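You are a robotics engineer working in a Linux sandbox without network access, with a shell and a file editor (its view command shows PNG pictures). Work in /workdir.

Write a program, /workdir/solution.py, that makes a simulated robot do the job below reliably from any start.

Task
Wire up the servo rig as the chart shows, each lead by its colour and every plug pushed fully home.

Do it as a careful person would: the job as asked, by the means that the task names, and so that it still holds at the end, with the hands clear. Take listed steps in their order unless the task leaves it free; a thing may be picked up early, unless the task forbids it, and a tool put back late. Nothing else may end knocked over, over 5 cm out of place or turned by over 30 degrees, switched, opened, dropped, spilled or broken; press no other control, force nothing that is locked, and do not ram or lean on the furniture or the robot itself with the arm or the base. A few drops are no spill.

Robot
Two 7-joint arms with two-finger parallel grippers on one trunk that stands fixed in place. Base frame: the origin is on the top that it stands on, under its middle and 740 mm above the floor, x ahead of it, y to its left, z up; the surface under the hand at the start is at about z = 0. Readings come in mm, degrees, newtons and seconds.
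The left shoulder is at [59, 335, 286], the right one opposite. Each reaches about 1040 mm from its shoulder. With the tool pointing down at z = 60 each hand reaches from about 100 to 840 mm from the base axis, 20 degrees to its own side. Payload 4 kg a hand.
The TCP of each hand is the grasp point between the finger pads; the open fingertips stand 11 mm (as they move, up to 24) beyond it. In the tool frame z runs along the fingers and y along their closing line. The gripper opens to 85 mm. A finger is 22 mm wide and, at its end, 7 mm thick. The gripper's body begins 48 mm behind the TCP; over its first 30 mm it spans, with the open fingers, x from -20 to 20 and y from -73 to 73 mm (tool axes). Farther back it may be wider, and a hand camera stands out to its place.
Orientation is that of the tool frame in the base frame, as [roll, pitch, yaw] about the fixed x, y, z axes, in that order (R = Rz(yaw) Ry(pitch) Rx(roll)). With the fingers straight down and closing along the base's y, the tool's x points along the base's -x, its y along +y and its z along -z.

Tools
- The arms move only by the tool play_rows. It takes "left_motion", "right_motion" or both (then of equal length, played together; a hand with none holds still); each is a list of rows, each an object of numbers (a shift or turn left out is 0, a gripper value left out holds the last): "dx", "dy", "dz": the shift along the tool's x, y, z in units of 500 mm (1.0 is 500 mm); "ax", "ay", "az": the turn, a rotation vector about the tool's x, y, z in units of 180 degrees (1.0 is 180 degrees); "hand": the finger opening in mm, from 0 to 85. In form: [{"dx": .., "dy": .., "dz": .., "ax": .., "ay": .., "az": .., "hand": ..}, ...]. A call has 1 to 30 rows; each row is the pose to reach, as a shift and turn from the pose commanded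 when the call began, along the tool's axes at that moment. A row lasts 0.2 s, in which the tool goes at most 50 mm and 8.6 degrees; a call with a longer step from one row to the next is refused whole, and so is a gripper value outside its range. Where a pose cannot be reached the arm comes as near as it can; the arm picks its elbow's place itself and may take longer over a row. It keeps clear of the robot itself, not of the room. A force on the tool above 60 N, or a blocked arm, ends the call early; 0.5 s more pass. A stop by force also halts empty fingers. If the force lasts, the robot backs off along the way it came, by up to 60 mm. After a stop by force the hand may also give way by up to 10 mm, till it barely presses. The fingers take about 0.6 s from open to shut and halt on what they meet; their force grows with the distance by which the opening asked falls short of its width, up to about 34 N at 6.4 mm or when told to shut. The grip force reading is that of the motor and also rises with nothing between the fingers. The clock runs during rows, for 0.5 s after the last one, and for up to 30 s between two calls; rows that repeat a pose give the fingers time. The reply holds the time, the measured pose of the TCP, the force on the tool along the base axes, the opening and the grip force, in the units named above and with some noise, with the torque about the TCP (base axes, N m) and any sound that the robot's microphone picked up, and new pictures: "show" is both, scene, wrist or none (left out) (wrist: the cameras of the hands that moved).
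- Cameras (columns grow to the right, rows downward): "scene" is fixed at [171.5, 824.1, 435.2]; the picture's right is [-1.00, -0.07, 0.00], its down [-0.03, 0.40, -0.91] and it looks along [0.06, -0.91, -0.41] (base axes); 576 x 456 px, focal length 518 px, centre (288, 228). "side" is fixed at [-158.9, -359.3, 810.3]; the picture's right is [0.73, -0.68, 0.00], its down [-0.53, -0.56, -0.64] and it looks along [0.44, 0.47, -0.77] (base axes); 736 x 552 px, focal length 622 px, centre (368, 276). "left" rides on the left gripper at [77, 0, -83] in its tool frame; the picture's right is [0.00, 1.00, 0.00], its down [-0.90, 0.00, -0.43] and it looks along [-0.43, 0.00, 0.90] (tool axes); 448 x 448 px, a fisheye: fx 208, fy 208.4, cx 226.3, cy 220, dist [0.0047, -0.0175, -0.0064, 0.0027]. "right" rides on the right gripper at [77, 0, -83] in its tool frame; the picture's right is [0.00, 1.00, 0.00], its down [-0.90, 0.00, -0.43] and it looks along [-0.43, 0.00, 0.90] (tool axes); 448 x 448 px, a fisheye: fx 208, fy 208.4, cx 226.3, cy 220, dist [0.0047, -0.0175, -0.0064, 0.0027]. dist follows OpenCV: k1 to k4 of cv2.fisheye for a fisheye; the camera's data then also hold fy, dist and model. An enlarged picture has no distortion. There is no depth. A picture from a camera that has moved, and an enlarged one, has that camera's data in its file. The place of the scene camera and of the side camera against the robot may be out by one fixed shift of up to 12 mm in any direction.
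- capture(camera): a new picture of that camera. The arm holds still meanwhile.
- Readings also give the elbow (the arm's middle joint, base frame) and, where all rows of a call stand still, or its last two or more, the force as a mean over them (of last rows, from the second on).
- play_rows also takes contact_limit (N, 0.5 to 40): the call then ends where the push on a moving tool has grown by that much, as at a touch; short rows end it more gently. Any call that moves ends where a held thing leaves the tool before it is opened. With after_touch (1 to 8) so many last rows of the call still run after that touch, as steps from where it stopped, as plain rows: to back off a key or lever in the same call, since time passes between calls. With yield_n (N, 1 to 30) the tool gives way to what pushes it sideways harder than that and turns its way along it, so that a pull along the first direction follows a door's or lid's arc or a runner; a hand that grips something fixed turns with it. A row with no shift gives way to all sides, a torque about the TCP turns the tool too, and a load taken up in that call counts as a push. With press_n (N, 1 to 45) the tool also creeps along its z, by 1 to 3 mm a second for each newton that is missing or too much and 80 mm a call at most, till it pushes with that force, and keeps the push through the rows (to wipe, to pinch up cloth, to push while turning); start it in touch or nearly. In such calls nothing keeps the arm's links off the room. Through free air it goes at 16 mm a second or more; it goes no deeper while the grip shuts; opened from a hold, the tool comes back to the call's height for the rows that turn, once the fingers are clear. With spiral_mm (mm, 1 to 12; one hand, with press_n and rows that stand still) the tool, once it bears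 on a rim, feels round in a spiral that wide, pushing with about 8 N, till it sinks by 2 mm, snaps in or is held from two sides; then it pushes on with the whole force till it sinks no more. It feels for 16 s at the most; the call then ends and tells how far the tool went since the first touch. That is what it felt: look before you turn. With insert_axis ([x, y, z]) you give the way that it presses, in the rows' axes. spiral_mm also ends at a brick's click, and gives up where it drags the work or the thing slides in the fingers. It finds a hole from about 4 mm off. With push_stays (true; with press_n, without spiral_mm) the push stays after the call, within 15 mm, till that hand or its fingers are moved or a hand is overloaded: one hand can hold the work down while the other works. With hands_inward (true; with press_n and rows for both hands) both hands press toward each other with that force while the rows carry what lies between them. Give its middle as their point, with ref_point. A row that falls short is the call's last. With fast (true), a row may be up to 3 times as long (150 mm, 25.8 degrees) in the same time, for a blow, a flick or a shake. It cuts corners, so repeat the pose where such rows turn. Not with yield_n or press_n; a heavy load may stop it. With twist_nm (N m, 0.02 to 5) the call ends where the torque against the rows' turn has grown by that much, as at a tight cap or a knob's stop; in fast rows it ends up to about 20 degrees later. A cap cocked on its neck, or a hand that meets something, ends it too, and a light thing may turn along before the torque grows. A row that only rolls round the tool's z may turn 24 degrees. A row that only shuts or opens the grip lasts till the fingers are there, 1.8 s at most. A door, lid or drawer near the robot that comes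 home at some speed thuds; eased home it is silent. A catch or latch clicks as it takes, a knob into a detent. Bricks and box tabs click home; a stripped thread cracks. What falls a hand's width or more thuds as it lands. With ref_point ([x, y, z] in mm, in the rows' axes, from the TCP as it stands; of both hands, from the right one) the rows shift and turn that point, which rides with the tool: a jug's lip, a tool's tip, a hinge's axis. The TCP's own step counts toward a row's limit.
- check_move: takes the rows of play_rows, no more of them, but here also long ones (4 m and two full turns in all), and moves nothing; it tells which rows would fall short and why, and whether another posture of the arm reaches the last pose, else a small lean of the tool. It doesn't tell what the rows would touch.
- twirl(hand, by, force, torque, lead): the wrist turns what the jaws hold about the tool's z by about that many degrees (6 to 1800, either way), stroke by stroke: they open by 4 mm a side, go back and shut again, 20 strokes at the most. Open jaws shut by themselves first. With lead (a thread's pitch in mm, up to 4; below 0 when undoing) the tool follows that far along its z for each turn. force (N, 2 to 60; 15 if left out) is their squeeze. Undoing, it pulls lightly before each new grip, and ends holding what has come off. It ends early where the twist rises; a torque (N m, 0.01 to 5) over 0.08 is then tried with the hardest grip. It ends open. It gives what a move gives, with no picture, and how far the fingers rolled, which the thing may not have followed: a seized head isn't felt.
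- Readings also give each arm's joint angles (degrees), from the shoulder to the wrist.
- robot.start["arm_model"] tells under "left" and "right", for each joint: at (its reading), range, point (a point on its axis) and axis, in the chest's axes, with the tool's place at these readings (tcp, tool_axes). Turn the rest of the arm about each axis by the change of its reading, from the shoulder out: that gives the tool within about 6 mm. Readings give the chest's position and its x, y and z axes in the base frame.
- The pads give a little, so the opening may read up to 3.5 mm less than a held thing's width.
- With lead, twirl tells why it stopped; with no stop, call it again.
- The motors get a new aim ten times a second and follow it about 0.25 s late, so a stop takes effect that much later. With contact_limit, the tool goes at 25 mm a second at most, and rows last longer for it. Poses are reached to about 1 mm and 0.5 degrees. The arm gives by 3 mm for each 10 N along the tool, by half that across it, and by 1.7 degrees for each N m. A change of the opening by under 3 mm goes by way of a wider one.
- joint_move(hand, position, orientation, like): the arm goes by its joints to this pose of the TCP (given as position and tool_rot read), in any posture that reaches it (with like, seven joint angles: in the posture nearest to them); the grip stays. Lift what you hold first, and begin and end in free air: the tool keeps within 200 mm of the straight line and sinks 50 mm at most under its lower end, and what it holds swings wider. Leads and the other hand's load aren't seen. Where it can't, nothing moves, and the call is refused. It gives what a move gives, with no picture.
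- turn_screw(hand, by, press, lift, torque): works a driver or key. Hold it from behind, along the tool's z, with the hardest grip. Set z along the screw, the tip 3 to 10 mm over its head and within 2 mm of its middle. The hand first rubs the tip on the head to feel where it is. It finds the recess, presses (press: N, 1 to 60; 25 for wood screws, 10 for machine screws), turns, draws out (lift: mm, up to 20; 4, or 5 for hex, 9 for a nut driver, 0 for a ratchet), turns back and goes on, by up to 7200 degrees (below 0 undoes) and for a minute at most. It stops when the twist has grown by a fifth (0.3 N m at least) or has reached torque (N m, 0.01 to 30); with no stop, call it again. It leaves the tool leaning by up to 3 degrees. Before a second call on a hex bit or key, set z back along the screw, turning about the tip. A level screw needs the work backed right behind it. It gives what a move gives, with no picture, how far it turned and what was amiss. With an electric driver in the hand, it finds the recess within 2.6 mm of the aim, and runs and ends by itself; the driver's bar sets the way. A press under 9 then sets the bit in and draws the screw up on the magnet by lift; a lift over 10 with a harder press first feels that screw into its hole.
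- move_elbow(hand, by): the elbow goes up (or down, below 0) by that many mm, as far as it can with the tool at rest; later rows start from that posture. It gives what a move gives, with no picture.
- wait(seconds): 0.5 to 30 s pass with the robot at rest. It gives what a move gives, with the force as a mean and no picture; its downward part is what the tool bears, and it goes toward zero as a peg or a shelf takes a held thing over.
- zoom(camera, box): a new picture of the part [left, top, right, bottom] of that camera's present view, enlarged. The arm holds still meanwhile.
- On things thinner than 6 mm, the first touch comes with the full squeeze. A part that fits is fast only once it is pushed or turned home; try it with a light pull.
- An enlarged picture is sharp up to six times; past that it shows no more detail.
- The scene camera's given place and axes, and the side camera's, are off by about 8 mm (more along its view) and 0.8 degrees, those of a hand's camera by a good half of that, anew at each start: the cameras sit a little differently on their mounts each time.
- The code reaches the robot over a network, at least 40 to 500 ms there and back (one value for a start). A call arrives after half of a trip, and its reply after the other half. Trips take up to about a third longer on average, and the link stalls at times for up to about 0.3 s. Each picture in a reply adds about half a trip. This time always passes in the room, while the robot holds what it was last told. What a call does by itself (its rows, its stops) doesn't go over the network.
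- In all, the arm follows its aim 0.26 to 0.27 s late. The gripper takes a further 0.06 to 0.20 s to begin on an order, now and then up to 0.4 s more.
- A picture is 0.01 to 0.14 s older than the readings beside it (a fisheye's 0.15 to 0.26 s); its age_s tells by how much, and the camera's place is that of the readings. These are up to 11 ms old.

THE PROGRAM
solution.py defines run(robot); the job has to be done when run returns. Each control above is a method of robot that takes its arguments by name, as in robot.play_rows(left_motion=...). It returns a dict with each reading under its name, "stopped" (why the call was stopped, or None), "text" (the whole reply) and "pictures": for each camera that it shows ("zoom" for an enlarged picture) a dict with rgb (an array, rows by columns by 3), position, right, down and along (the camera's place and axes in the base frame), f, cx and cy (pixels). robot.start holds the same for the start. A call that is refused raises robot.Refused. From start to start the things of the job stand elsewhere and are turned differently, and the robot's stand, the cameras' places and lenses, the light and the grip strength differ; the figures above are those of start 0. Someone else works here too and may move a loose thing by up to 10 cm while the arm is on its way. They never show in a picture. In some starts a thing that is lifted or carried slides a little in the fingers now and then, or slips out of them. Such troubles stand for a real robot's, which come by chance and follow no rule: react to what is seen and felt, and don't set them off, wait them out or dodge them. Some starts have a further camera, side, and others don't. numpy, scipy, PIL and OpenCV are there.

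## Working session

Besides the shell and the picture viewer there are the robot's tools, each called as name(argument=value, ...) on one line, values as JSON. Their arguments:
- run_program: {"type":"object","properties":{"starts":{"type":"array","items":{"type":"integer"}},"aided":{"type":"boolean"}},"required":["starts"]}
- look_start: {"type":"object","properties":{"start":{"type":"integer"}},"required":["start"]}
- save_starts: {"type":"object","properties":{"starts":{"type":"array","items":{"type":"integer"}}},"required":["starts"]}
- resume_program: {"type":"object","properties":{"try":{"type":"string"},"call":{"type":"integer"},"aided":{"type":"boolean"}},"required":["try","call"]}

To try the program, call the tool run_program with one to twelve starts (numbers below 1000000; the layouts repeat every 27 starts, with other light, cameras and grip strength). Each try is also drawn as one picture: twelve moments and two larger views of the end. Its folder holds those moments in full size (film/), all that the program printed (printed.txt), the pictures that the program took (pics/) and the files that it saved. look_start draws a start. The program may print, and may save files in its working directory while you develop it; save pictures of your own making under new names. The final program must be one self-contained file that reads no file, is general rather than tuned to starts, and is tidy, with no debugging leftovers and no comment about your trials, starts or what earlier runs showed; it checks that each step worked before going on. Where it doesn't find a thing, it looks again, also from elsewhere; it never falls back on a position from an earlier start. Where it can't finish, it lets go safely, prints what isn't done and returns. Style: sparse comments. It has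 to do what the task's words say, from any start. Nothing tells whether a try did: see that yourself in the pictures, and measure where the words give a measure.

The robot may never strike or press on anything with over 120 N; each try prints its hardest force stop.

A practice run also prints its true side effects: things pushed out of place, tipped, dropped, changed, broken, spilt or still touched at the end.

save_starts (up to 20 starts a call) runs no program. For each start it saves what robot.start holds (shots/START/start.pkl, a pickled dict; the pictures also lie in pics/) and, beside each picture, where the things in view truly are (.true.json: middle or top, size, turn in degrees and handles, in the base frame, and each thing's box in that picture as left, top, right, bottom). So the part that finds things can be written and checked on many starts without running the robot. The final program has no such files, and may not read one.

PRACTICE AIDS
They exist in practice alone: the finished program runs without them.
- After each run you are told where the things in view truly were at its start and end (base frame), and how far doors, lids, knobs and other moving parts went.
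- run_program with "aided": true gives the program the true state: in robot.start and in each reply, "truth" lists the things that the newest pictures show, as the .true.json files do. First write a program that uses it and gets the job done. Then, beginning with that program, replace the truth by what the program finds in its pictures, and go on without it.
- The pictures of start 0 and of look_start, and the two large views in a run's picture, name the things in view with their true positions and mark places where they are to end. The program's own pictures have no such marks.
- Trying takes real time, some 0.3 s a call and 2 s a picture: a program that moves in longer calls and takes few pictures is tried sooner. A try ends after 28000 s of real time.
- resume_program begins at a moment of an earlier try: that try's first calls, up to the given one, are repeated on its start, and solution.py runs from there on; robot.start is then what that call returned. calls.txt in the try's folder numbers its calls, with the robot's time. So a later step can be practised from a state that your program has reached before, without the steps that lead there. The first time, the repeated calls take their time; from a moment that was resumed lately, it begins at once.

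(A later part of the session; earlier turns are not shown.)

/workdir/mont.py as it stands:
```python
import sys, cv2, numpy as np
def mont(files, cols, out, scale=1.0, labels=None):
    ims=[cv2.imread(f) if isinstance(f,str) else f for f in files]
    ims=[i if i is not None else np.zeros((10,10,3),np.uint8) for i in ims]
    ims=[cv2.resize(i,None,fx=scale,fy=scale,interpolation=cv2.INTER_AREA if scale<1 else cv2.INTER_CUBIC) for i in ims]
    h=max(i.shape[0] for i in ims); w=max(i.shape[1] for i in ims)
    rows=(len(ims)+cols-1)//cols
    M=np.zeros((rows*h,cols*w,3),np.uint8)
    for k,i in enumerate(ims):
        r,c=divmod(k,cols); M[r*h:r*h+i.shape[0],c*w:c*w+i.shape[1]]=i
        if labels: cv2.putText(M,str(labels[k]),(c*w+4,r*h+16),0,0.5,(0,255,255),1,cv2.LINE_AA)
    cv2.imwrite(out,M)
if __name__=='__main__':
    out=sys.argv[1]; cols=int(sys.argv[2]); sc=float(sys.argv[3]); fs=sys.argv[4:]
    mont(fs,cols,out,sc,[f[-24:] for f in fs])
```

View /workdir/v/a.png

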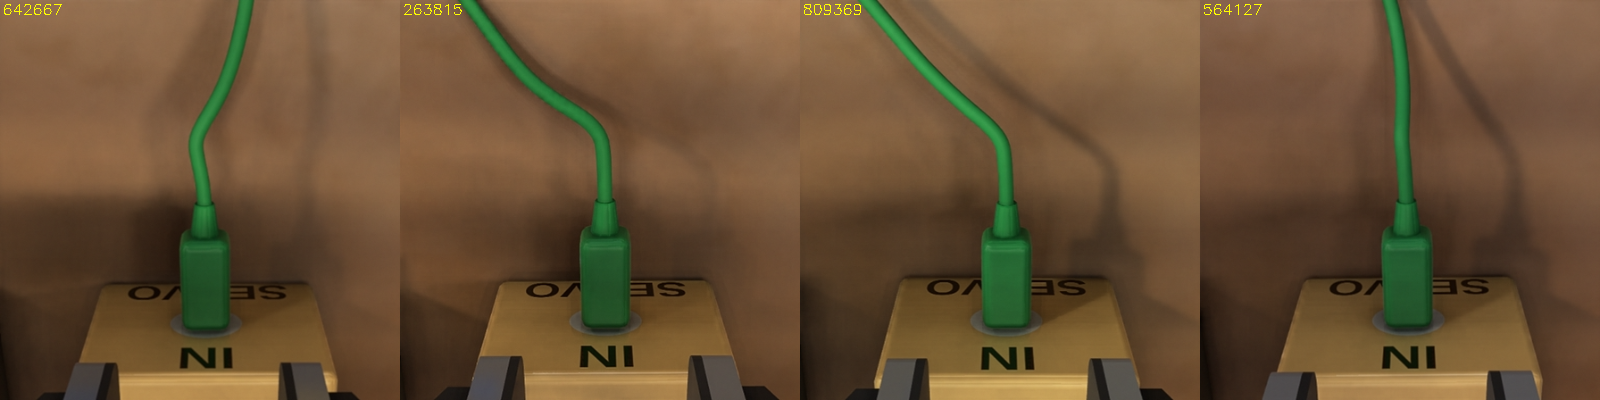

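run_program(starts=[421518,973615,268484,484323,710892,177726,199071,861598,609095,218271,458519,650598])

```text
start 421518: the program ran to its end; ended at 765 s after 390 calls; force stops 0; side effects: none; picture: runs/038_start421518/film.png
truly, at the start (base frame, mm): red lead middle [215.0, -208.0, 3.0]; red plug middle [163.0, -68.0, 7.0], turned 12.0 degrees; red plug middle [206.0, -59.0, 7.0], turned 12.0 degrees; yellow lead middle [186.0, 198.0, 3.0]; yellow plug middle [186.0, 47.0, 7.0], turned -172.0 degrees; yellow plug middle [229.0, 53.0, 7.0], turned -172.0 degrees; green lead middle [338.0, -338.0, 3.0]; green plug middle [305.0, -160.0, 7.0], turned 4.0 degrees; green plug middle [349.0, -157.0, 7.0], turned 4.0 degrees; blue lead middle [301.0, 206.0, 3.0]; blue plug middle [290.0, 58.0, 7.0], turned -175.0 degrees; blue plug middle [334.0, 61.0, 7.0], turned -175.0 degrees; wiring chart middle [587.0, -16.0, 161.0], turned -89.0 degrees
truly, at the end (base frame, mm): red lead middle [239.0, 132.0, 8.0]; red plug middle [381.0, 190.0, 30.0], turned -90.0 degrees; red plug middle [381.0, 80.0, 30.0], turned -90.0 degrees; yellow lead middle [245.0, -121.0, 9.0]; yellow plug middle [384.0, -210.0, 30.0], turned -90.0 degrees; yellow plug middle [383.0, -10.0, 30.0], turned -90.0 degrees; green lead middle [232.0, 129.0, 8.0]; green plug middle [383.0, 300.0, 30.0], turned -90.0 degrees; green plug middle [383.0, -55.0, 30.0], turned -90.0 degrees; blue lead middle [246.0, -217.0, 9.0]; blue plug middle [381.0, -325.0, 30.0], turned -90.0 degrees; blue plug middle [381.0, -100.0, 30.0], turned -90.0 degrees
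Trying again: the red plug needed a better grip.
Trying again: the green plug is not home in SERVO.
All eight plugs are home.

start 973615: the program ran to its end; ended at 573 s after 298 calls; force stops 0; side effects: none; picture: runs/038_start973615/film.png
truly, at the start (base frame, mm): red lead middle [320.0, -268.0, 3.0]; red plug middle [299.0, -121.0, 7.0], turned -1.0 degrees; red plug middle [344.0, -122.0, 7.0], turned -2.0 degrees; yellow lead middle [195.0, 137.0, 3.0]; yellow plug middle [197.0, -14.0, 7.0], turned -171.0 degrees; yellow plug middle [240.0, -7.0, 7.0], turned -171.0 degrees; green lead middle [282.0, -179.0, 4.0]; green plug middle [300.0, -3.0, 7.0], turned -5.0 degrees; green plug middle [330.0, -3.0, 7.0], turned -9.0 degrees; blue lead middle [367.0, 250.0, 3.0]; blue plug middle [367.0, 101.0, 7.0], turned -172.0 degrees; blue plug middle [411.0, 107.0, 7.0], turned -172.0 degrees; wiring chart middle [642.0, 40.0, 161.0], turned -90.0 degrees; purple t-shirt middle [617.0, 550.0, 345.0]; light switch rocker middle [734.0, -450.0, 403.0], turned to 7.0 degrees (shut -7.0, open 7.0)
truly, at the end (base frame, mm): red lead middle [289.0, 181.0, 9.0]; red plug middle [431.0, 240.0, 31.0], turned -90.0 degrees; red plug middle [431.0, 130.0, 30.0], turned -90.0 degrees; yellow lead middle [295.0, -72.0, 10.0]; yellow plug middle [434.0, -160.0, 30.0], turned -90.0 degrees; yellow plug middle [433.0, 40.0, 30.0], turned -90.0 degrees; green lead middle [281.0, 179.0, 8.0]; green plug middle [433.0, 350.0, 30.0], turned -90.0 degrees; green plug middle [433.0, -5.0, 30.0], turned -90.0 degrees; blue lead middle [296.0, -168.0, 10.0]; blue plug middle [431.0, -275.0, 30.0], turned -90.0 degrees; blue plug middle [431.0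, -50.0, 30.0], turned -90.0 degrees
truly, parts that move: light switch rocker turns from -7 (shut) to 7 (open) degrees: 7 at the start, 7 to 7 on the way, 7 at the end
Trying again: the red plug needed a better grip.
All eight plugs are home.

start 268484: the program ran to its end; ended at 588 s after 308 calls; force stops 0; side effects: none; picture: runs/038_start268484/film.png
truly, at the start (base frame, mm): red lead middle [282.0, -160.0, 3.0]; red plug middle [237.0, -19.0, 7.0], turned 10.0 degrees; red plug middle [280.0, -11.0, 7.0], turned 10.0 degrees; yellow lead middle [316.0, 294.0, 3.0]; yellow plug middle [298.0, 144.0, 7.0], turned -178.0 degrees; yellow plug middle [342.0, 146.0, 7.0], turned -178.0 degrees; green lead middle [349.0, -321.0, 3.0]; green plug middle [325.0, -142.0, 7.0], turned 2.0 degrees; green plug middle [369.0, -142.0, 7.0], turned 0.0 degrees; blue lead middle [381.0, 152.0, 6.0]; blue plug middle [338.0, 11.0, 7.0], turned 175.0 degrees; blue plug middle [382.0, 7.0, 7.0], turned 175.0 degrees; wiring chart middle [636.0, -20.0, 161.0], turned -89.0 degrees; purple t-shirt middle [617.0, 500.0, 345.0]
truly, at the end (base frame, mm): red lead middle [289.0, 131.0, 9.0]; red plug middle [431.0, 190.0, 30.0], turned -90.0 degrees; red plug middle [431.0, 80.0, 30.0], turned -90.0 degrees; yellow lead middle [295.0, -122.0, 9.0]; yellow plug middle [434.0, -210.0, 30.0], turned -90.0 degrees; yellow plug middle [433.0, -10.0, 30.0], turned -90.0 degrees; green lead middle [281.0, 132.0, 8.0]; green plug middle [433.0, 300.0, 30.0], turned -90.0 degrees; green plug middle [433.0, -55.0, 30.0], turned -90.0 degrees; blue lead middle [295.0, -217.0, 10.0]; blue plug middle [431.0, -325.0, 30.0], turned -90.0 degrees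; blue plug middle [431.0, -100.0, 30.0], turned -90.0 degrees; purple t-shirt middle [617.0, 500.0, 345.0]
Trying again: the red plug needed a better grip.
All eight plugs are home.

start 484323: the program ran to its end; ended at 574 s after 297 calls; force stops 0; side effects: none; picture: runs/038_start484323/film.png
truly, at the start (base frame, mm): red lead middle [314.0, -94.0, 3.0]; red plug middle [325.0, 44.0, 7.0], turned 4.0 degrees; red plug middle [369.0, 47.0, 7.0], turned 4.0 degrees; yellow lead middle [252.0, 382.0, 3.0]; yellow plug middle [257.0, 232.0, 7.0], turned -170.0 degrees; yellow plug middle [300.0, 239.0, 7.0], turned -170.0 degrees; green lead middle [371.0, -305.0, 2.0]; green plug middle [353.0, -147.0, 7.0], turned 29.0 degrees; green plug middle [392.0, -125.0, 7.0], turned 29.0 degrees; blue lead middle [386.0, 302.0, 3.0]; blue plug middle [371.0, 155.0, 7.0], turned -178.0 degrees; blue plug middle [415.0, 157.0, 7.0], turned -178.0 degrees; wiring chart middle [633.0, 71.0, 161.0], turned -88.0 degrees; purple t-shirt middle [618.0, 550.0, 345.0]
truly, at the end (base frame, mm): red lead middle [290.0, 203.0, 9.0]; red plug middle [431.0, 240.0, 30.0], turned -90.0 degrees; red plug middle [431.0, 130.0, 30.0], turned -90.0 degrees; yellow lead middle [294.0, -71.0, 10.0]; yellow plug middle [433.0, -160.0, 30.0], turned -90.0 degrees; yellow plug middle [433.0, 40.0, 30.0], turned -90.0 degrees; green lead middle [283.0, 189.0, 9.0]; green plug middle [433.0, 350.0, 30.0], turned -90.0 degrees; green plug middle [433.0, -5.0, 30.0], turned -90.0 degrees; blue lead middle [296.0, -171.0, 9.0]; blue plug middle [431.0, -275.0, 30.0], turned -90.0 degrees; blue plug middle [431.0, -50.0, 30.0], turned -90.0 degrees
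Trying again: the red plug needed a better grip.
All eight plugs are home.

start 710892: the program ran to its end; ended at 638 s after 335 calls; force stops 0; side effects: none; picture: runs/038_start710892/film.png
truly, at the start (base frame, mm): red lead middle [200.0, -307.0, 5.0]; red plug middle [188.0, -166.0, 7.0], turned -8.0 degrees; red plug middle [235.0, -158.0, 7.0], turned -15.0 degrees; yellow lead middle [179.0, 70.0, 3.0]; yellow plug middle [175.0, -81.0, 7.0], turned -173.0 degrees; yellow plug middle [218.0, -75.0, 7.0], turned -173.0 degrees; green lead middle [230.0, -274.0, 3.0]; green plug middle [333.0, -137.0, 7.0], turned -58.0 degrees; green plug middle [354.0, -140.0, 7.0], turned -33.0 degrees; blue lead middle [384.0, 99.0, 3.0]; blue plug middle [314.0, -32.0, 7.0], turned 160.0 degrees; blue plug middle [355.0, -47.0, 7.0], turned 160.0 degrees; wiring chart middle [630.0, -124.0, 161.0], turned -88.0 degrees; purple t-shirt middle [617.0, 450.0, 345.0]
truly, at the end (base frame, mm): red lead middle [289.0, 80.0, 10.0]; red plug middle [431.0, 140.0, 30.0], turned -90.0 degrees; red plug middle [431.0, 30.0, 30.0], turned -90.0 degrees; yellow lead middle [296.0, -176.0, 16.0]; yellow plug middle [434.0, -60.0, 30.0], turned 90.0 degrees; yellow plug middle [434.0, -260.0, 30.0], turned 145.0 degrees; green lead middle [286.0, 59.0, 11.0]; green plug middle [433.0, -105.0, 30.0], turned 90.0 degrees; green plug middle [433.0, 250.0, 30.0], turned 90.0 degrees; blue lead middle [297.0, -273.0, 9.0]; blue plug middle [431.0, -375.0, 30.0], turned -90.0 degrees; blue plug middle [431.0, -150.0, 30.0], turned -90.0 degrees
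Trying again: there was no room to grip the green plug.
Trying again: the green plug needed a better grip.
Trying again: the red plug needed a better grip.
All eight plugs are home.

start 177726: the program ran to its end; ended at 597 s after 317 calls; force stops 0; side effects: none; picture: runs/038_start177726/film.png
truly, at the start (base frame, mm): red lead middle [265.0, -351.0, 3.0]; red plug middle [241.0, -204.0, 7.0], turned 1.0 degrees; red plug middle [285.0, -204.0, 7.0], turned 1.0 degrees; yellow lead middle [275.0, 34.0, 3.0]; yellow plug middle [209.0, -94.0, 7.0], turned 149.0 degrees; yellow plug middle [246.0, -117.0, 7.0], turned 149.0 degrees; green lead middle [318.0, -275.0, 3.0]; green plug middle [309.0, -96.0, 7.0], turned -38.0 degrees; green plug middle [344.0, -123.0, 7.0], turned -38.0 degrees; blue lead middle [355.0, 168.0, 3.0]; blue plug middle [340.0, 21.0, 7.0], turned -177.0 degrees; blue plug middle [383.0, 23.0, 7.0], turned -177.0 degrees; wiring chart middle [631.0, -60.0, 161.0], turned -91.0 degrees; light switch rocker middle [734.0, -550.0, 403.0], turned to 7.0 degrees (shut -7.0, open 7.0); purple t-shirt middle [617.0, 450.0, 345.0]
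truly, at the end (base frame, mm): red lead middle [289.0, 80.0, 10.0]; red plug middle [431.0, 140.0, 31.0], turned -90.0 degrees; red plug middle [431.0, 30.0, 30.0], turned -90.0 degrees; yellow lead middle [297.0, -182.0, 10.0]; yellow plug middle [433.0, -260.0, 30.0], turned -90.0 degrees; yellow plug middle [433.0, -60.0, 30.0], turned -90.0 degrees; green lead middle [289.0, 52.0, 11.0]; green plug middle [433.0, 250.0, 30.0], turned -178.0 degrees; green plug middle [433.0, -105.0, 30.0], turned -90.0 degrees; blue lead middle [296.0, -271.0, 10.0]; blue plug middle [431.0, -375.0, 30.0], turned -90.0 degrees; blue plug middle [431.0, -150.0, 30.0], turned -90.0 degrees
truly, parts that move: light switch rocker turns from -7 (shut) to 7 (open) degrees: 7 at the start, 7 to 7 on the way, 7 at the end
Trying again: the green plug needed a better grip.
Trying again: the red plug needed a better grip.
All eight plugs are home.

start 199071: the program ran to its end; ended at 646 s after 289 calls; force stops 0; side effects: none; picture: runs/038_start199071/film.png
truly, at the start (base frame, mm): red lead middle [257.0, -244.0, 3.0]; red plug middle [175.0, -120.0, 7.0], turned 20.0 degrees; red plug middle [216.0, -101.0, 7.0], turned 23.0 degrees; yellow lead middle [197.0, 208.0, 3.0]; yellow plug middle [186.0, 57.0, 7.0], turned -175.0 degrees; yellow plug middle [230.0, 61.0, 7.0], turned -175.0 degrees; green lead middle [248.0, -156.0, 4.0]; green plug middle [273.0, 23.0, 7.0], turned -17.0 degrees; green plug middle [315.0, 11.0, 7.0], turned -10.0 degrees; blue lead middle [329.0, 331.0, 3.0]; blue plug middle [273.0, 193.0, 7.0], turned 166.0 degrees; blue plug middle [316.0, 183.0, 7.0], turned 166.0 degrees; wiring chart middle [580.0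, 97.0, 161.0], turned -88.0 degrees; purple t-shirt middle [568.0, 550.0, 345.0]; light switch rocker middle [684.0, -450.0, 403.0], turned to 7.0 degrees (shut -7.0, open 7.0)
truly, at the end (base frame, mm): red lead middle [239.0, 189.0, 9.0]; red plug middle [381.0, 240.0, 30.0], turned -90.0 degrees; red plug middle [381.0, 130.0, 30.0], turned -90.0 degrees; yellow lead middle [245.0, -71.0, 9.0]; yellow plug middle [383.0, -160.0, 30.0], turned -90.0 degrees; yellow plug middle [383.0, 40.0, 30.0], turned -90.0 degrees; green lead middle [231.0, 181.0, 8.0]; green plug middle [383.0, 350.0, 30.0], turned -90.0 degrees; green plug middle [383.0, -5.0, 30.0], turned -90.0 degrees; blue lead middle [246.0, -168.0, 9.0]; blue plug middle [381.0, -275.0, 30.0], turned -90.0 degrees; blue plug middle [381.0, -50.0, 30.0], turned -90.0 degrees
truly, parts that move: light switch rocker turns from -7 (shut) to 7 (open) degrees: 7 at the start, 7 to 7 on the way, 7 at the end
All eight plugs are home.

start 861598: the program ran to its end; ended at 590 s after 298 calls; force stops 0; side effects: none; picture: runs/038_start861598/film.png
truly, at the start (base frame, mm): red lead middle [275.0, -161.0, 5.0]; red plug middle [172.0, -49.0, 7.0], turned 27.0 degrees; red plug middle [214.0, -29.0, 7.0], turned 38.0 degrees; yellow lead middle [275.0, 291.0, 5.0]; yellow plug middle [200.0, 158.0, 7.0], turned 155.0 degrees; yellow plug middle [244.0, 147.0, 7.0], turned 164.0 degrees; green lead middle [238.0, -142.0, 3.0]; green plug middle [283.0, 33.0, 7.0], turned -22.0 degrees; green plug middle [324.0, 15.0, 7.0], turned -16.0 degrees; blue lead middle [308.0, 300.0, 4.0]; blue plug middle [299.0, 155.0, 7.0], turned -178.0 degrees; blue plug middle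 [344.0, 152.0, 7.0], turned -174.0 degrees; wiring chart middle [638.0, 43.0, 161.0], turned -89.0 degrees; purple t-shirt middle [617.0, 550.0, 345.0]
truly, at the end (base frame, mm): red lead middle [289.0, 182.0, 9.0]; red plug middle [431.0, 240.0, 30.0], turned -90.0 degrees; red plug middle [431.0, 130.0, 30.0], turned -90.0 degrees; yellow lead middle [294.0, -64.0, 9.0]; yellow plug middle [434.0, -160.0, 30.0], turned -90.0 degrees; yellow plug middle [433.0, 40.0, 30.0], turned -90.0 degrees; green lead middle [281.0, 182.0, 8.0]; green plug middle [433.0, 350.0, 30.0], turned -90.0 degrees; green plug middle [433.0, -5.0, 30.0], turned -90.0 degrees; blue lead middle [296.0, -171.0, 10.0]; blue plug middle [431.0, -275.0, 30.0], turned -90.0 degrees; blue plug middle [431.0, -50.0, 30.0], turned -90.0 degrees; purple t-shirt middle [617.0, 550.0, 345.0]
Trying again: there was no room to grip the blue plug.
All eight plugs are home.

start 609095: the program ran to its end; ended at 638 s after 346 calls; force stops 0; side effects: none; picture: runs/038_start609095/film.png
truly, at the start (base frame, mm): red lead middle [126.0, -111.0, 3.0]; red plug middle [188.0, 24.0, 7.0], turned -33.0 degrees; red plug middle [225.0, 0.0, 7.0], turned -33.0 degrees; yellow lead middle [287.0, 282.0, 3.0]; yellow plug middle [235.0, 140.0, 7.0], turned 168.0 degrees; yellow plug middle [278.0, 131.0, 7.0], turned 168.0 degrees; green lead middle [345.0, -280.0, 3.0]; green plug middle [339.0, -100.0, 7.0], turned -5.0 degrees; green plug middle [383.0, -104.0, 7.0], turned -5.0 degrees; blue lead middle [366.0, 208.0, 3.0]; blue plug middle [362.0, 59.0, 7.0], turned -173.0 degrees; blue plug middle [405.0, 65.0, 7.0], turned -173.0 degrees; purple t-shirt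 middle [617.0, 550.0, 345.0]; wiring chart middle [632.0, 16.0, 161.0], turned -91.0 degrees; light switch rocker middle [734.0, -450.0, 403.0], turned to 7.0 degrees (shut -7.0, open 7.0)
truly, at the end (base frame, mm): red lead middle [289.0, 185.0, 9.0]; red plug middle [431.0, 240.0, 30.0], turned -90.0 degrees; red plug middle [431.0, 130.0, 30.0], turned -90.0 degrees; yellow lead middle [295.0, -71.0, 9.0]; yellow plug middle [433.0, -160.0, 30.0], turned -90.0 degrees; yellow plug middle [433.0, 40.0, 30.0], turned -90.0 degrees; green lead middle [281.0, 180.0, 8.0]; green plug middle [433.0, 350.0, 30.0], turned -90.0 degrees; green plug middle [433.0, -5.0, 30.0], turned -90.0 degrees; blue lead middle [296.0, -168.0, 10.0]; blue plug middle [431.0, -275.0, 30.0], turned -90.0 degrees; blue plug middle [431.0, -50.0, 30.0], turned -90.0 degrees; purple t-shirt middle [617.0, 550.0, 345.0]
truly, parts that move: light switch rocker turns from -7 (shut) to 7 (open) degrees: 7 at the start, 7 to 7 on the way, 7 at the end
Trying again: the red plug needed a better grip.
Trying again: the red plug needed a better grip.
All eight plugs are home.

start 218271: the program ran to its end; ended at 580 s after 281 calls; force stops 0; side effects: none; picture: runs/038_start218271/film.png
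truly, at the start (base frame, mm): red lead middle [201.0, -184.0, 3.0]; red plug middle [185.0, -36.0, 7.0], turned -3.0 degrees; red plug middle [229.0, -38.0, 7.0], turned -3.0 degrees; yellow lead middle [240.0, 219.0, 4.0]; yellow plug middle [189.0, 74.0, 7.0], turned 177.0 degrees; yellow plug middle [241.0, 70.0, 7.0], turned 166.0 degrees; green lead middle [373.0, -238.0, 3.0]; green plug middle [372.0, -73.0, 7.0], turned 16.0 degrees; green plug middle [414.0, -61.0, 7.0], turned 16.0 degrees; blue lead middle [269.0, 136.0, 4.0]; blue plug middle [341.0, 6.0, 7.0], turned -143.0 degrees; blue plug middle [376.0, 33.0, 7.0], turned -144.0 degrees; wiring chart middle [642.0, 40.0, 161.0], turned -90.0 degrees; purple t-shirt middle [617.0, 550.0, 345.0]; light switch rocker middle [734.0, -450.0, 403.0], turned to 7.0 degrees (shut -7.0, open 7.0)
truly, at the end (base frame, mm): red lead middle [289.0, 181.0, 10.0]; red plug middle [431.0, 240.0, 30.0], turned -90.0 degrees; red plug middle [431.0, 130.0, 30.0], turned -90.0 degrees; yellow lead middle [295.0, -72.0, 10.0]; yellow plug middle [434.0, -160.0, 30.0], turned -90.0 degrees; yellow plug middle [433.0, 40.0, 30.0], turned -90.0 degrees; green lead middle [282.0, 188.0, 9.0]; green plug middle [433.0, 350.0, 30.0], turned -90.0 degrees; green plug middle [433.0, -5.0, 30.0], turned -90.0 degrees; blue lead middle [296.0, -170.0, 9.0]; blue plug middle [431.0, -275.0, 30.0], turned -90.0 degrees; blue plug middle [431.0, -50.0, 30.0], turned -90.0 degrees
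truly, parts that move: light switch rocker turns from -7 (shut) to 7 (open) degrees: 7 at the start, 7 to 7 on the way, 7 at the end
All eight plugs are home.

start 458519: the program ran to its end; ended at 590 s after 301 calls; force stops 0; side effects: none; picture: runs/038_start458519/film.png
truly, at the start (base frame, mm): red lead middle [249.0, -244.0, 4.0]; red plug middle [156.0, -135.0, 7.0], turned 24.0 degrees; red plug middle [190.0, -103.0, 7.0], turned 31.0 degrees; yellow lead middle [203.0, 302.0, 3.0]; yellow plug middle [164.0, 156.0, 7.0], turned 174.0 degrees; yellow plug middle [208.0, 151.0, 7.0], turned 174.0 degrees; green lead middle [222.0, -307.0, 3.0]; green plug middle [254.0, -136.0, 7.0], turned -27.0 degrees; green plug middle [311.0, -141.0, 7.0], turned -13.0 degrees; blue lead middle [282.0, 142.0, 3.0]; blue plug middle [278.0, -6.0, 7.0], turned -173.0 degrees; blue plug middle [321.0, -1.0, 7.0], turned -173.0 degrees; wiring chart middle [593.0, -10.0, 161.0], turned -90.0 degrees; purple t-shirt middle [567.0, 500.0, 345.0]
truly, at the end (base frame, mm): red lead middle [239.0, 129.0, 9.0]; red plug middle [381.0, 190.0, 30.0], turned -90.0 degrees; red plug middle [381.0, 80.0, 30.0], turned -90.0 degrees; yellow lead middle [244.0, -119.0, 9.0]; yellow plug middle [384.0, -210.0, 30.0], turned -90.0 degrees; yellow plug middle [384.0, -10.0, 30.0], turned -90.0 degrees; green lead middle [231.0, 134.0, 8.0]; green plug middle [383.0, 300.0, 30.0], turned -90.0 degrees; green plug middle [384.0, -55.0, 30.0], turned -90.0 degrees; blue lead middle [246.0, -217.0, 10.0]; blue plug middle [381.0, -325.0, 30.0], turned -90.0 degrees; blue plug middle [381.0, -100.0, 30.0], turned -90.0 degrees
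Trying again: the red plug needed a better grip.
All eight plugs are home.

start 650598: the program ran to its end; ended at 726 s after 354 calls; force stops 0; side effects: none; picture: runs/038_start650598/film.png
truly, at the start (base frame, mm): red lead middle [249.0, -166.0, 3.0]; red plug middle [207.0, -23.0, 7.0], turned 8.0 degrees; red plug middle [251.0, -17.0, 7.0], turned 8.0 degrees; yellow lead middle [193.0, 277.0, 3.0]; yellow plug middle [227.0, 130.0, 7.0], turned -158.0 degrees; yellow plug middle [268.0, 146.0, 7.0], turned -158.0 degrees; green lead middle [377.0, -228.0, 3.0]; green plug middle [373.0, -63.0, 7.0], turned 18.0 degrees; green plug middle [415.0, -49.0, 7.0], turned 18.0 degrees; blue lead middle [390.0, 333.0, 3.0]; blue plug middle [359.0, 195.0, 7.0], turned 162.0 degrees; blue plug middle [401.0, 182.0, 7.0], turned 162.0 degrees; purple t-shirt middle [617.0, 550.0, 345.0]; wiring chart middle [633.0, 56.0, 161.0], turned -92.0 degrees; light switch rocker middle [734.0, -450.0, 403.0], turned to 7.0 degrees (shut -7.0, open 7.0)
truly, at the end (base frame, mm): red lead middle [289.0, 181.0, 9.0]; red plug middle [431.0, 240.0, 30.0], turned -90.0 degrees; red plug middle [431.0, 130.0, 29.0], turned -90.0 degrees; yellow lead middle [294.0, -70.0, 10.0]; yellow plug middle [434.0, -160.0, 30.0], turned -90.0 degrees; yellow plug middle [433.0, 40.0, 30.0], turned -90.0 degrees; green lead middle [282.0, 187.0, 9.0]; green plug middle [433.0, 350.0, 30.0], turned -90.0 degrees; green plug middle [433.0, -5.0, 30.0], turned -90.0 degrees; blue lead middle [298.0, -180.0, 10.0]; blue plug middle [430.0, -275.0, 31.0], turned -91.0 degrees; blue plug middle [431.0, -50.0, 30.0], turned -90.0 degrees; purple t-shirt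 middle [617.0, 550.0, 345.0]
truly, parts that move: light switch rocker turns from -7 (shut) to 7 (open) degrees: 7 at the start, 7 to 7 on the way, 7 at the end
Trying again: the green plug did not go into SERVO.
Trying again: the green plug did not go into SERVO.
All eight plugs are home.
```

```bash
cd /workdir && head -c 1500 runs/038_start421518/calls.txt; echo; grep -n -i "snap\|pop\|thud\|heard" runs/038_start421518/calls.txt | cut -c1-220 | head -40; echo ----; grep -n -i "snap\|pop\|thud\|heard" runs/038_start650598/calls.txt | cut -c1-220 | head -40; ls runs/038_start421518/pics | tail -50 | tr '\n' ' '
```

```text
1 2.1 s play_rows
2 4.4 s joint_move
3 7.0 s play_rows
4 12.6 s joint_move
5 16.8 s play_rows
6 17.0 s capture
7 19.3 s play_rows
8 19.5 s capture
9 23.4 s play_rows
10 23.6 s capture
11 28.4 s play_rows
12 28.6 s capture
13 31.0 s play_rows
14 31.3 s capture
15 34.2 s play_rows
16 36.7 s joint_move
17 40.1 s play_rows
18 40.3 s capture
19 44.2 s play_rows
20 44.4 s capture
21 49.3 s play_rows
22 49.6 s capture
23 51.8 s play_rows
24 52.0 s capture
25 54.3 s play_rows
26 54.5 s capture
27 55.8 s play_rows
28 56.1 s capture
29 56.7 s zoom
30 60.9 s play_rows
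31 61.1 s zoom
32 62.7 s play_rows
33 64.4 s play_rows
34 65.5 s play_rows
35 69.9 s play_rows
36 71.0 s play_rows
37 71.9 s play_rows
38 77.3 s play_rows
39 81.6 s play_rows
40 85.5 s play_rows
41 89.5 s play_rows
42 94.4 s play_rows
43 98.0 s play_rows
44 102.3 s play_rows
45 106.7 s play_rows
46 111.0 s play_rows
47 113.0 s play_rows
48 114.1 s play_rows
49 115.4 s play_rows
50 118.1 s joint_move
51 123.0 s play_rows
52 123.3 s capture
53 123.7 s zoom
54 127.9 s play_rows
55 128.1 s zoom
56 129.8 s play_rows
57 131.5 s play_rows
58 132.8 s play_rows
59 137.8 s play_rows
60 138.9 s play_rows
61 139.8 s play_rows
62 144.2 s play_rows
63 148.5 s play_rows
64 154.8 s play_rows
65 161.1 s play_rows
66 164.7 s play_rows
67 170.2 s play_rows
68 175.8 s play_rows
69 177.6 s play_rows
70 178.8 s play_rows
71 180.1 s play_rows
72 183.2 s joint_move
73 184.1 s joint_move
74 189.1 s play_rows
75 189.3 s capture
76 190.6 s play_rows
----
329_zoom.json 329_zoom.png 331_zoom.json 331_zoom.png 339_zoom.json 339_zoom.png 341_zoom.json 341_zoom.png 350_zoom.json 350_zoom.png 352_zoom.json 352_zoom.png 360_zoom.json 360_zoom.png 365_zoom.json 365_zoom.png 367_zoom.json 367_zoom.png 369_zoom.json 369_zoom.png 371_zoom.json 371_zoom.png 375_zoom.json 375_zoom.png 383_zoom.json 383_zoom.png 385_zoom.json 385_zoom.png 394_zoom.json 394_zoom.png 396_zoom.json 396_zoom.png 404_zoom.json 404_zoom.png 406_zoom.json 406_zoom.png 415_zoom.json 415_zoom.png 417_zoom.json 417_zoom.png 425_zoom.json 425_zoom.png 429_zoom.json 429_zoom.png 431_zoom.json 431_zoom.png 433_zoom.json 433_zoom.png 435_zoom.json 435_zoom.png 
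```

```bash
cd /workdir && cat > lastz.py <<'E'
import sys,glob,cv2
from mont import mont
fs=sorted(glob.glob(f'runs/{sys.argv[1]}/pics/*_zoom.png'),key=lambda f:int(f.split('/')[-1].split('_')[0]))[-int(sys.argv[2]):]
mont([cv2.resize(cv2.imread(f),(260,260),interpolation=cv2.INTER_AREA) for f in fs],6,sys.argv[3],1.0,[f.split('/')[-1] for f in fs])
E
python lastz.py 038_start421518 30 v/a.png; python lastz.py 038_start650598 24 v/b.png
```

```text
(no output)
```

View /workdir/v/a.png

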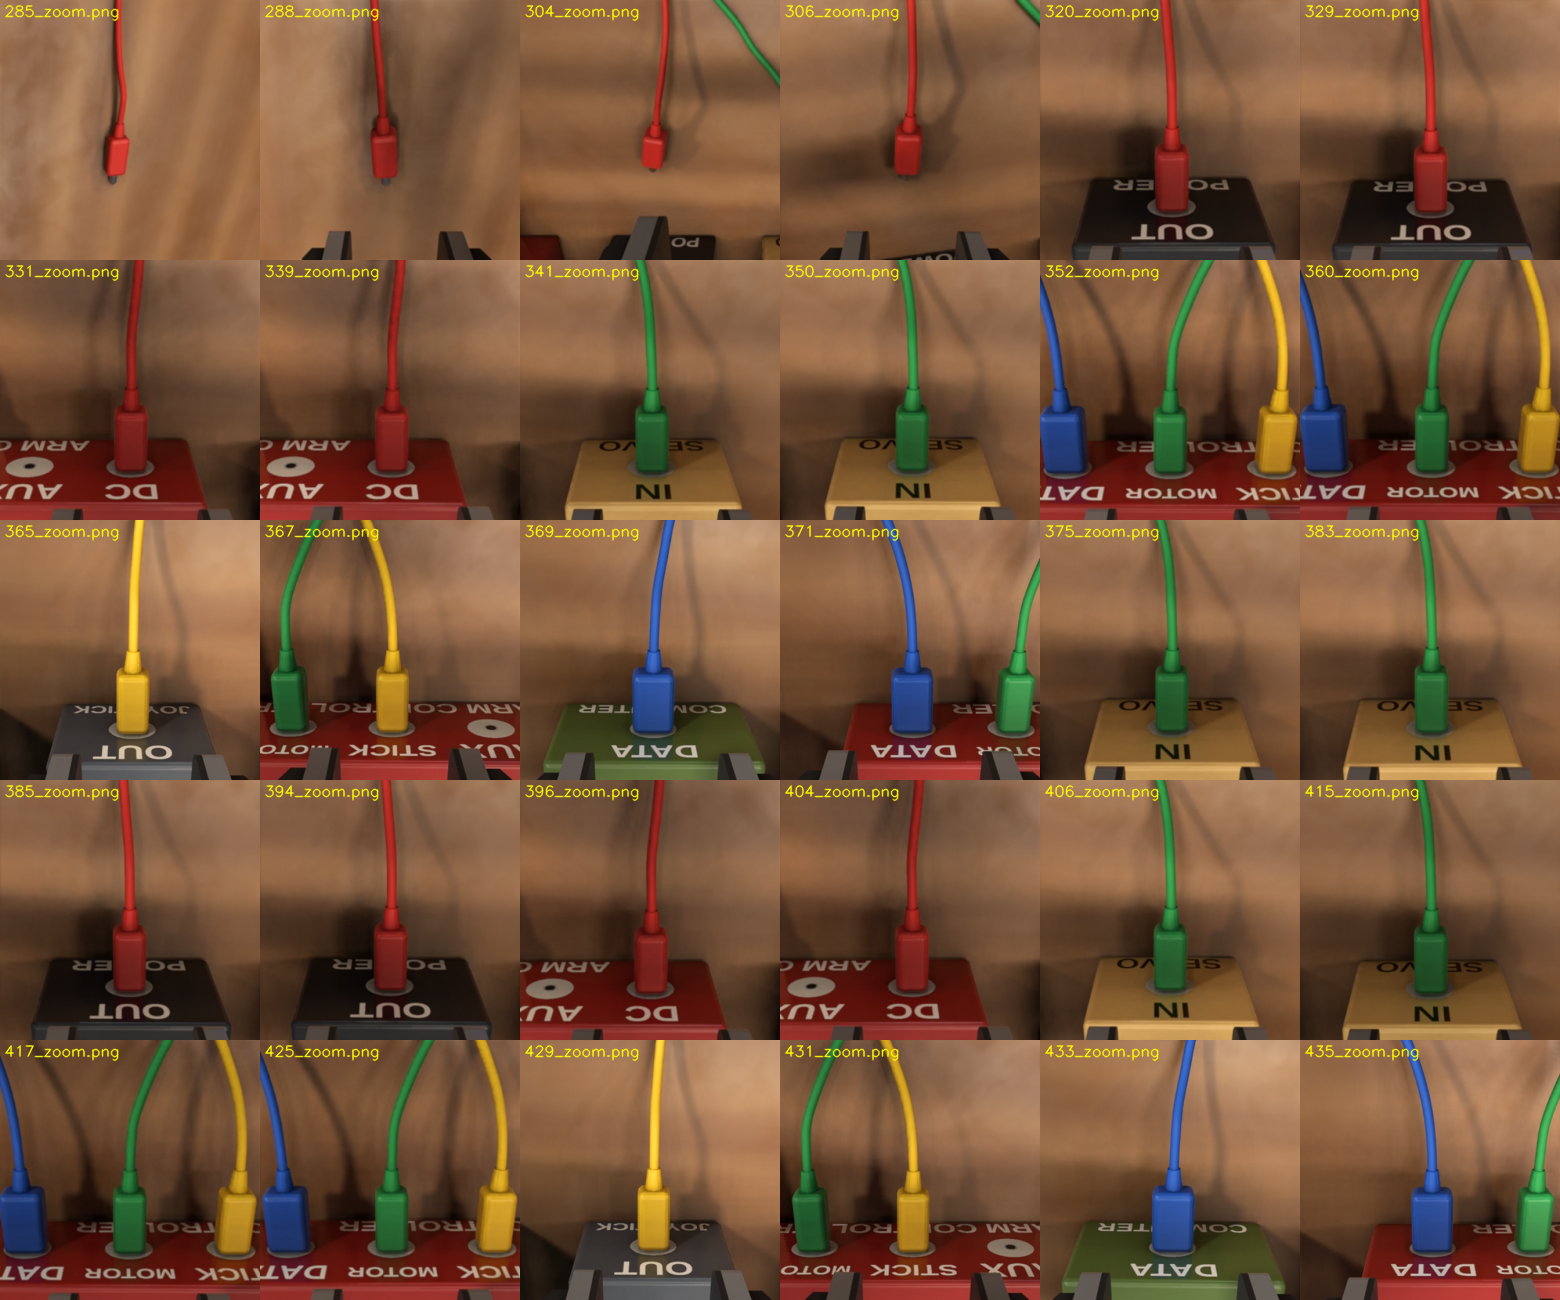

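View /workdir/v/b.png

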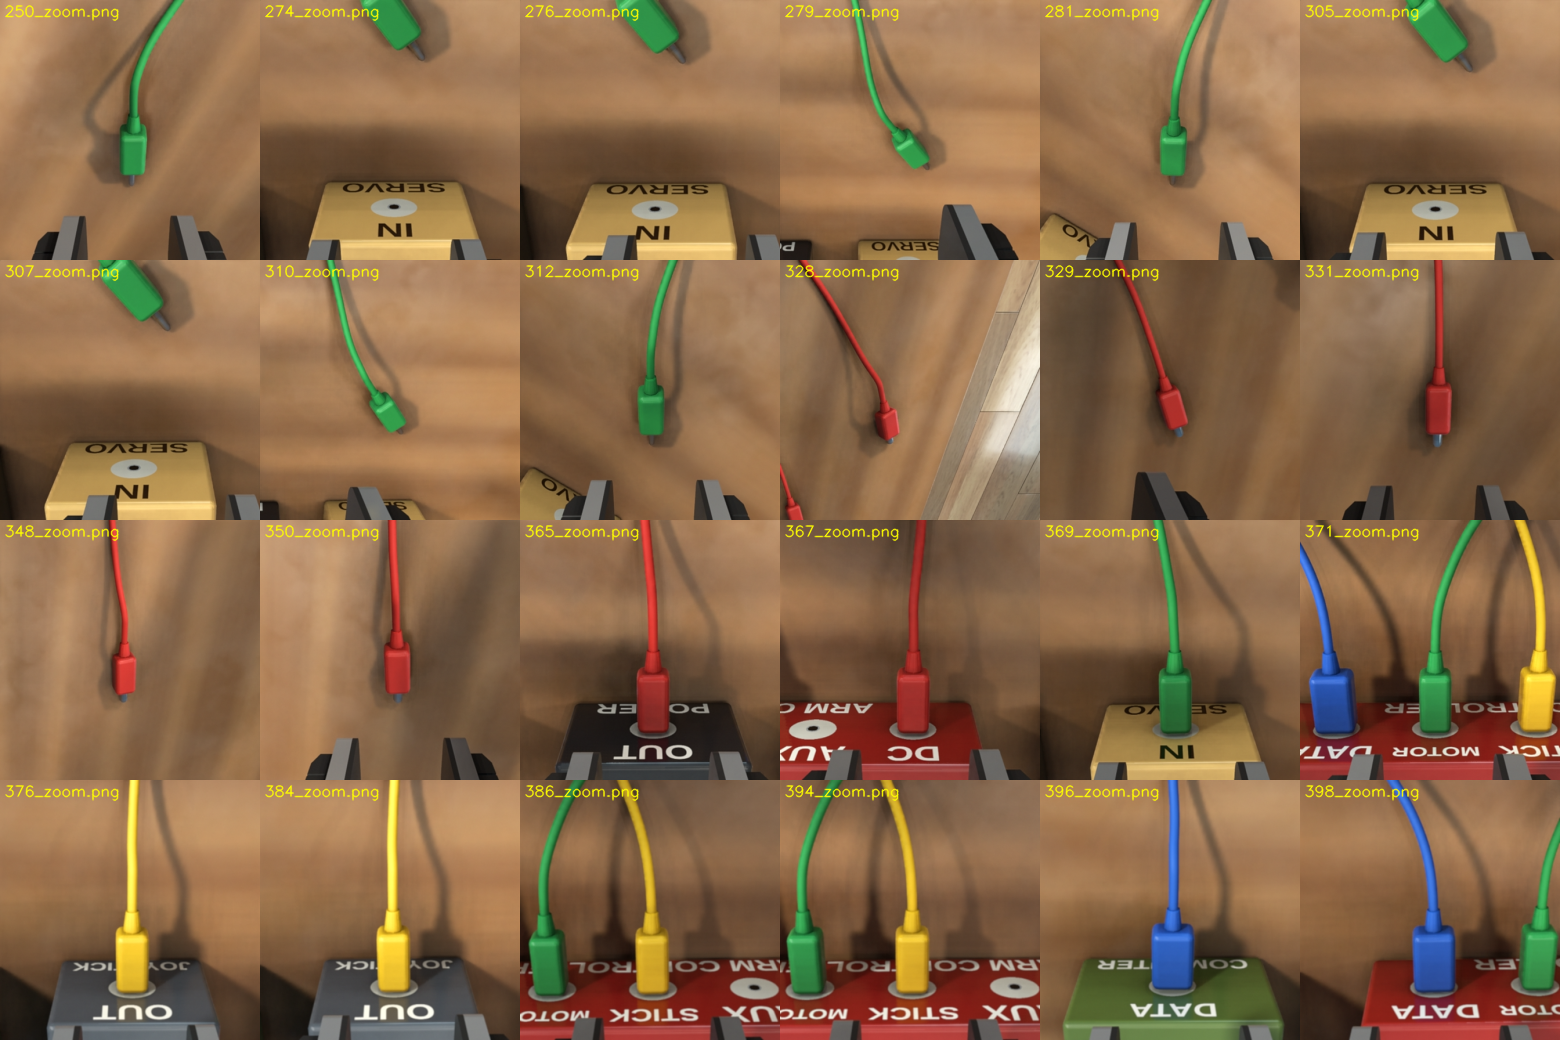

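```bash
cd /workdir && ls; cat build.sh; cat runs/038_start421518/pics/341_zoom.json; ls runs/038_start421518/pics | head -40 | tr '\n' ' '; cat kk.py | head -40; tail -5 runs/038_start650598/calls.txt
```

```text
aided.py
ba.py
ba2.py
base.py
build.sh
caps.py
chaos.py
col.py
core.py
core_old.py
dbg.py
dev.py
ends.py
exp.py
exp2.py
exp3.py
exp4.py
exp5.py
fk.py
geo.py
kk.py
kv.py
last8.py
lastz.py
lay.py
lg.py
lg.sh
lg2.sh
mont.py
mot.py
ov.py
pick.py
pics
pv.py
runs
seg.sh
shots
solution.py
src
start0
survey.py
t.py
tc.py
te.py
th.py
tl.py
tp.py
tq.py
ts.py
ts2.py
tv.py
tw.py
v
x.py
#!/bin/bash
# build.sh [extra run file]; final: build.sh final
cd /workdir
if [ "$1" = final ]; then cat src/*.py > solution.py; else cat src/*.py dev.py $1 > solution.py; fi
python -m pyflakes solution.py 2>/dev/null | grep -v "imported but unused\|redefinition"; python -c "import ast;ast.parse(open('solution.py').read())"; wc -l solution.py
{"position": [289.9, 300.0, 222.7], "right": [0.0022, 1.0, -0.0012], "down": [0.9042, -0.0015, 0.4272], "along": [0.4272, -0.002, -0.9042], "f": 791.3, "cx": 199.4, "cy": 299.8, "age_s": 0.203}000_left.json 000_left.png 000_right.json 000_right.png 000_scene.json 000_scene.png 000_side.json 000_side.png 008_right.json 008_right.png 011_right.json 011_right.png 013_right.json 013_right.png 016_right.json 016_right.png 018_right.json 018_right.png 024_left.json 024_left.png 026_left.json 026_left.png 029_left.json 029_left.png 031_left.json 031_left.png 033_left.json 033_left.png 036_left.json 036_left.png 037_zoom.json 037_zoom.png 040_zoom.json 040_zoom.png 068_left.json 068_left.png 069_zoom.json 069_zoom.png 072_zoom.json 072_zoom.png import pickle,cv2,sys,glob
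from mont import mont
S=[]
for a in sys.argv[3:]:
    r,ks=a.split(':'); S+=[(r,int(k)) for k in ks.split(',')]
mont([cv2.resize(pickle.load(open(sorted(glob.glob(f'runs/*{r}'))[-1]+f'/k{k:03d}.pkl','rb'))['pic']['rgb'][::-1,::-1,::-1].copy(),(448,448)) for r,k in S],int(sys.argv[1]),'v/a.png',float(sys.argv[2]),[f'{r} {k}' for r,k in S])
350 716.8 s zoom
351 719.5 s play_rows
352 719.6 s zoom
353 722.8 s play_rows
354 725.6 s joint_move
```

```bash
cd /workdir && ls shots | head -3; cat shots/0/pics/*scene.true.json 2>/dev/null | head -60; ls shots/0 shots/0/pics; cat runs/035_start*/printed.txt | head -120
```

```text
0
1
10
{"time_s": 0.0, "things": [{"name": "red lead", "centre": [257.0, -244.0, 3.0], "corners": [[183.0, -140.0, 8.0], [292.0, -348.0, 2.0], [322.0, -335.0, 2.0], [225.0, -120.0, 7.0]], "top_z": 8.0, "box": [262, 203, 319, 240]}, {"name": "red plug", "centre": [176.0, -120.0, 7.0], "size": [14.0, 14.0, 46.0], "yaw": 20.0, "tilt": 89, "foot_top_z": [0.0, 15.0], "box": [318, 236, 329, 248]}, {"name": "red plug", "centre": [216.0, -101.0, 7.0], "size": [14.0, 14.0, 46.0], "yaw": 23.0, "tilt": 90, "foot_top_z": [0.0, 14.0], "box": [297, 240, 308, 251]}, {"name": "yellow lead", "centre": [196.0, 208.0, 3.0], "corners": [[177.0, 321.0, 2.0], [185.0, 81.0, 7.0], [228.0, 84.0, 7.0], [206.0, 318.0, 2.0]], "top_z": 7.0, "box": [286, 291, 328, 397]}, {"name": "yellow plug", "centre": [186.0, 57.0, 7.0], "size": [14.0, 14.0, 51.0], "yaw": -175.0, "tilt": 90, "foot_top_z": [0.0, 14.0], "box": [311, 277, 320, 293]}, {"name": "yellow plug", "centre": [230.0, 61.0, 7.0], "size": [14.0, 14.0, 51.0], "yaw": -175.0, "tilt": 90, "foot_top_z": [0.0, 14.0], "box": [285, 277, 294, 293]}, {"name": "green lead", "centre": [248.0, -156.0, 4.0], "corners": [[193.0, -280.0, 2.0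], [229.0, -293.0, 5.0], [311.0, -12.0, 7.0], [266.0, 1.0, 7.0]], "top_z": 7.0, "box": [249, 211, 318, 267]}, {"name": "green plug", "centre": [273.0, 24.0, 7.0], "size": [14.0, 14.0, 51.0], "yaw": -17.0, "tilt": 90, "foot_top_z": [0.0, 14.0], "box": [261, 266, 274, 281]}, {"name": "green plug", "centre": [315.0, 11.0, 7.0], "size": [14.0, 14.0, 51.0], "yaw": -10.0, "tilt": 90, "foot_top_z": [0.0, 14.0], "box": [239, 262, 250, 277]}, {"name": "blue lead", "centre": [329.0, 331.0, 3.0], "corners": [[278.0, 214.0, 7.0], [321.0, 203.0, 7.0], [371.0, 437.0, 2.0], [337.0, 442.0, 2.0]], "top_z": 7.0, "box": [127, 330, 249, 456]}, {"name": "blue plug", "centre": [273.0, 193.0, 7.0], "size": [18.0, 14.0, 46.0], "yaw": 166.0, "tilt": 90, "foot_top_z": [0.0, 14.0], "box": [245, 318, 263, 337]}, {"name": "blue plug", "centre": [316.0, 183.0, 7.0], "size": [18.0, 14.0, 46.0], "yaw": 166.0, "tilt": 90, "foot_top_z": [0.0, 14.0], "box": [217, 314, 236, 333]}, {"name": "wiring chart", "centre": [580.0, 98.0, 161.0], "size": [420.0, 155.0, 322.0], "yaw": -88.0, "tilt": 0, "foot_top_z": [0.0, 322.0], "box": [0, 78, 160, 374]}, {"name": "purple t-shirt", "centre": [567.0, 550.0, 345.0], "corners": [[480.0, 488.0, 325.0], [652.0, 474.0, 312.0], [624.0, 638.0, 319.0], [517.0, 647.0, 322.0]], "top_z": 426.0}]}shots/0:
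pics
start.pkl

shots/0/pics:
000_left.json
000_left.png
000_left.true.json
000_right.json
000_right.png
000_right.true.json
000_scene.json
000_scene.png
000_scene.true.json
000_side.json
000_side.png
000_side.true.json
All eight plugs are home.
All eight plugs are home.
All eight plugs are home.
All eight plugs are home.
All eight plugs are home.
All eight plugs are home.
All eight plugs are home.
All eight plugs are home.
All eight plugs are home.
All eight plugs are home.
All eight plugs are home.
All eight plugs are home.
```

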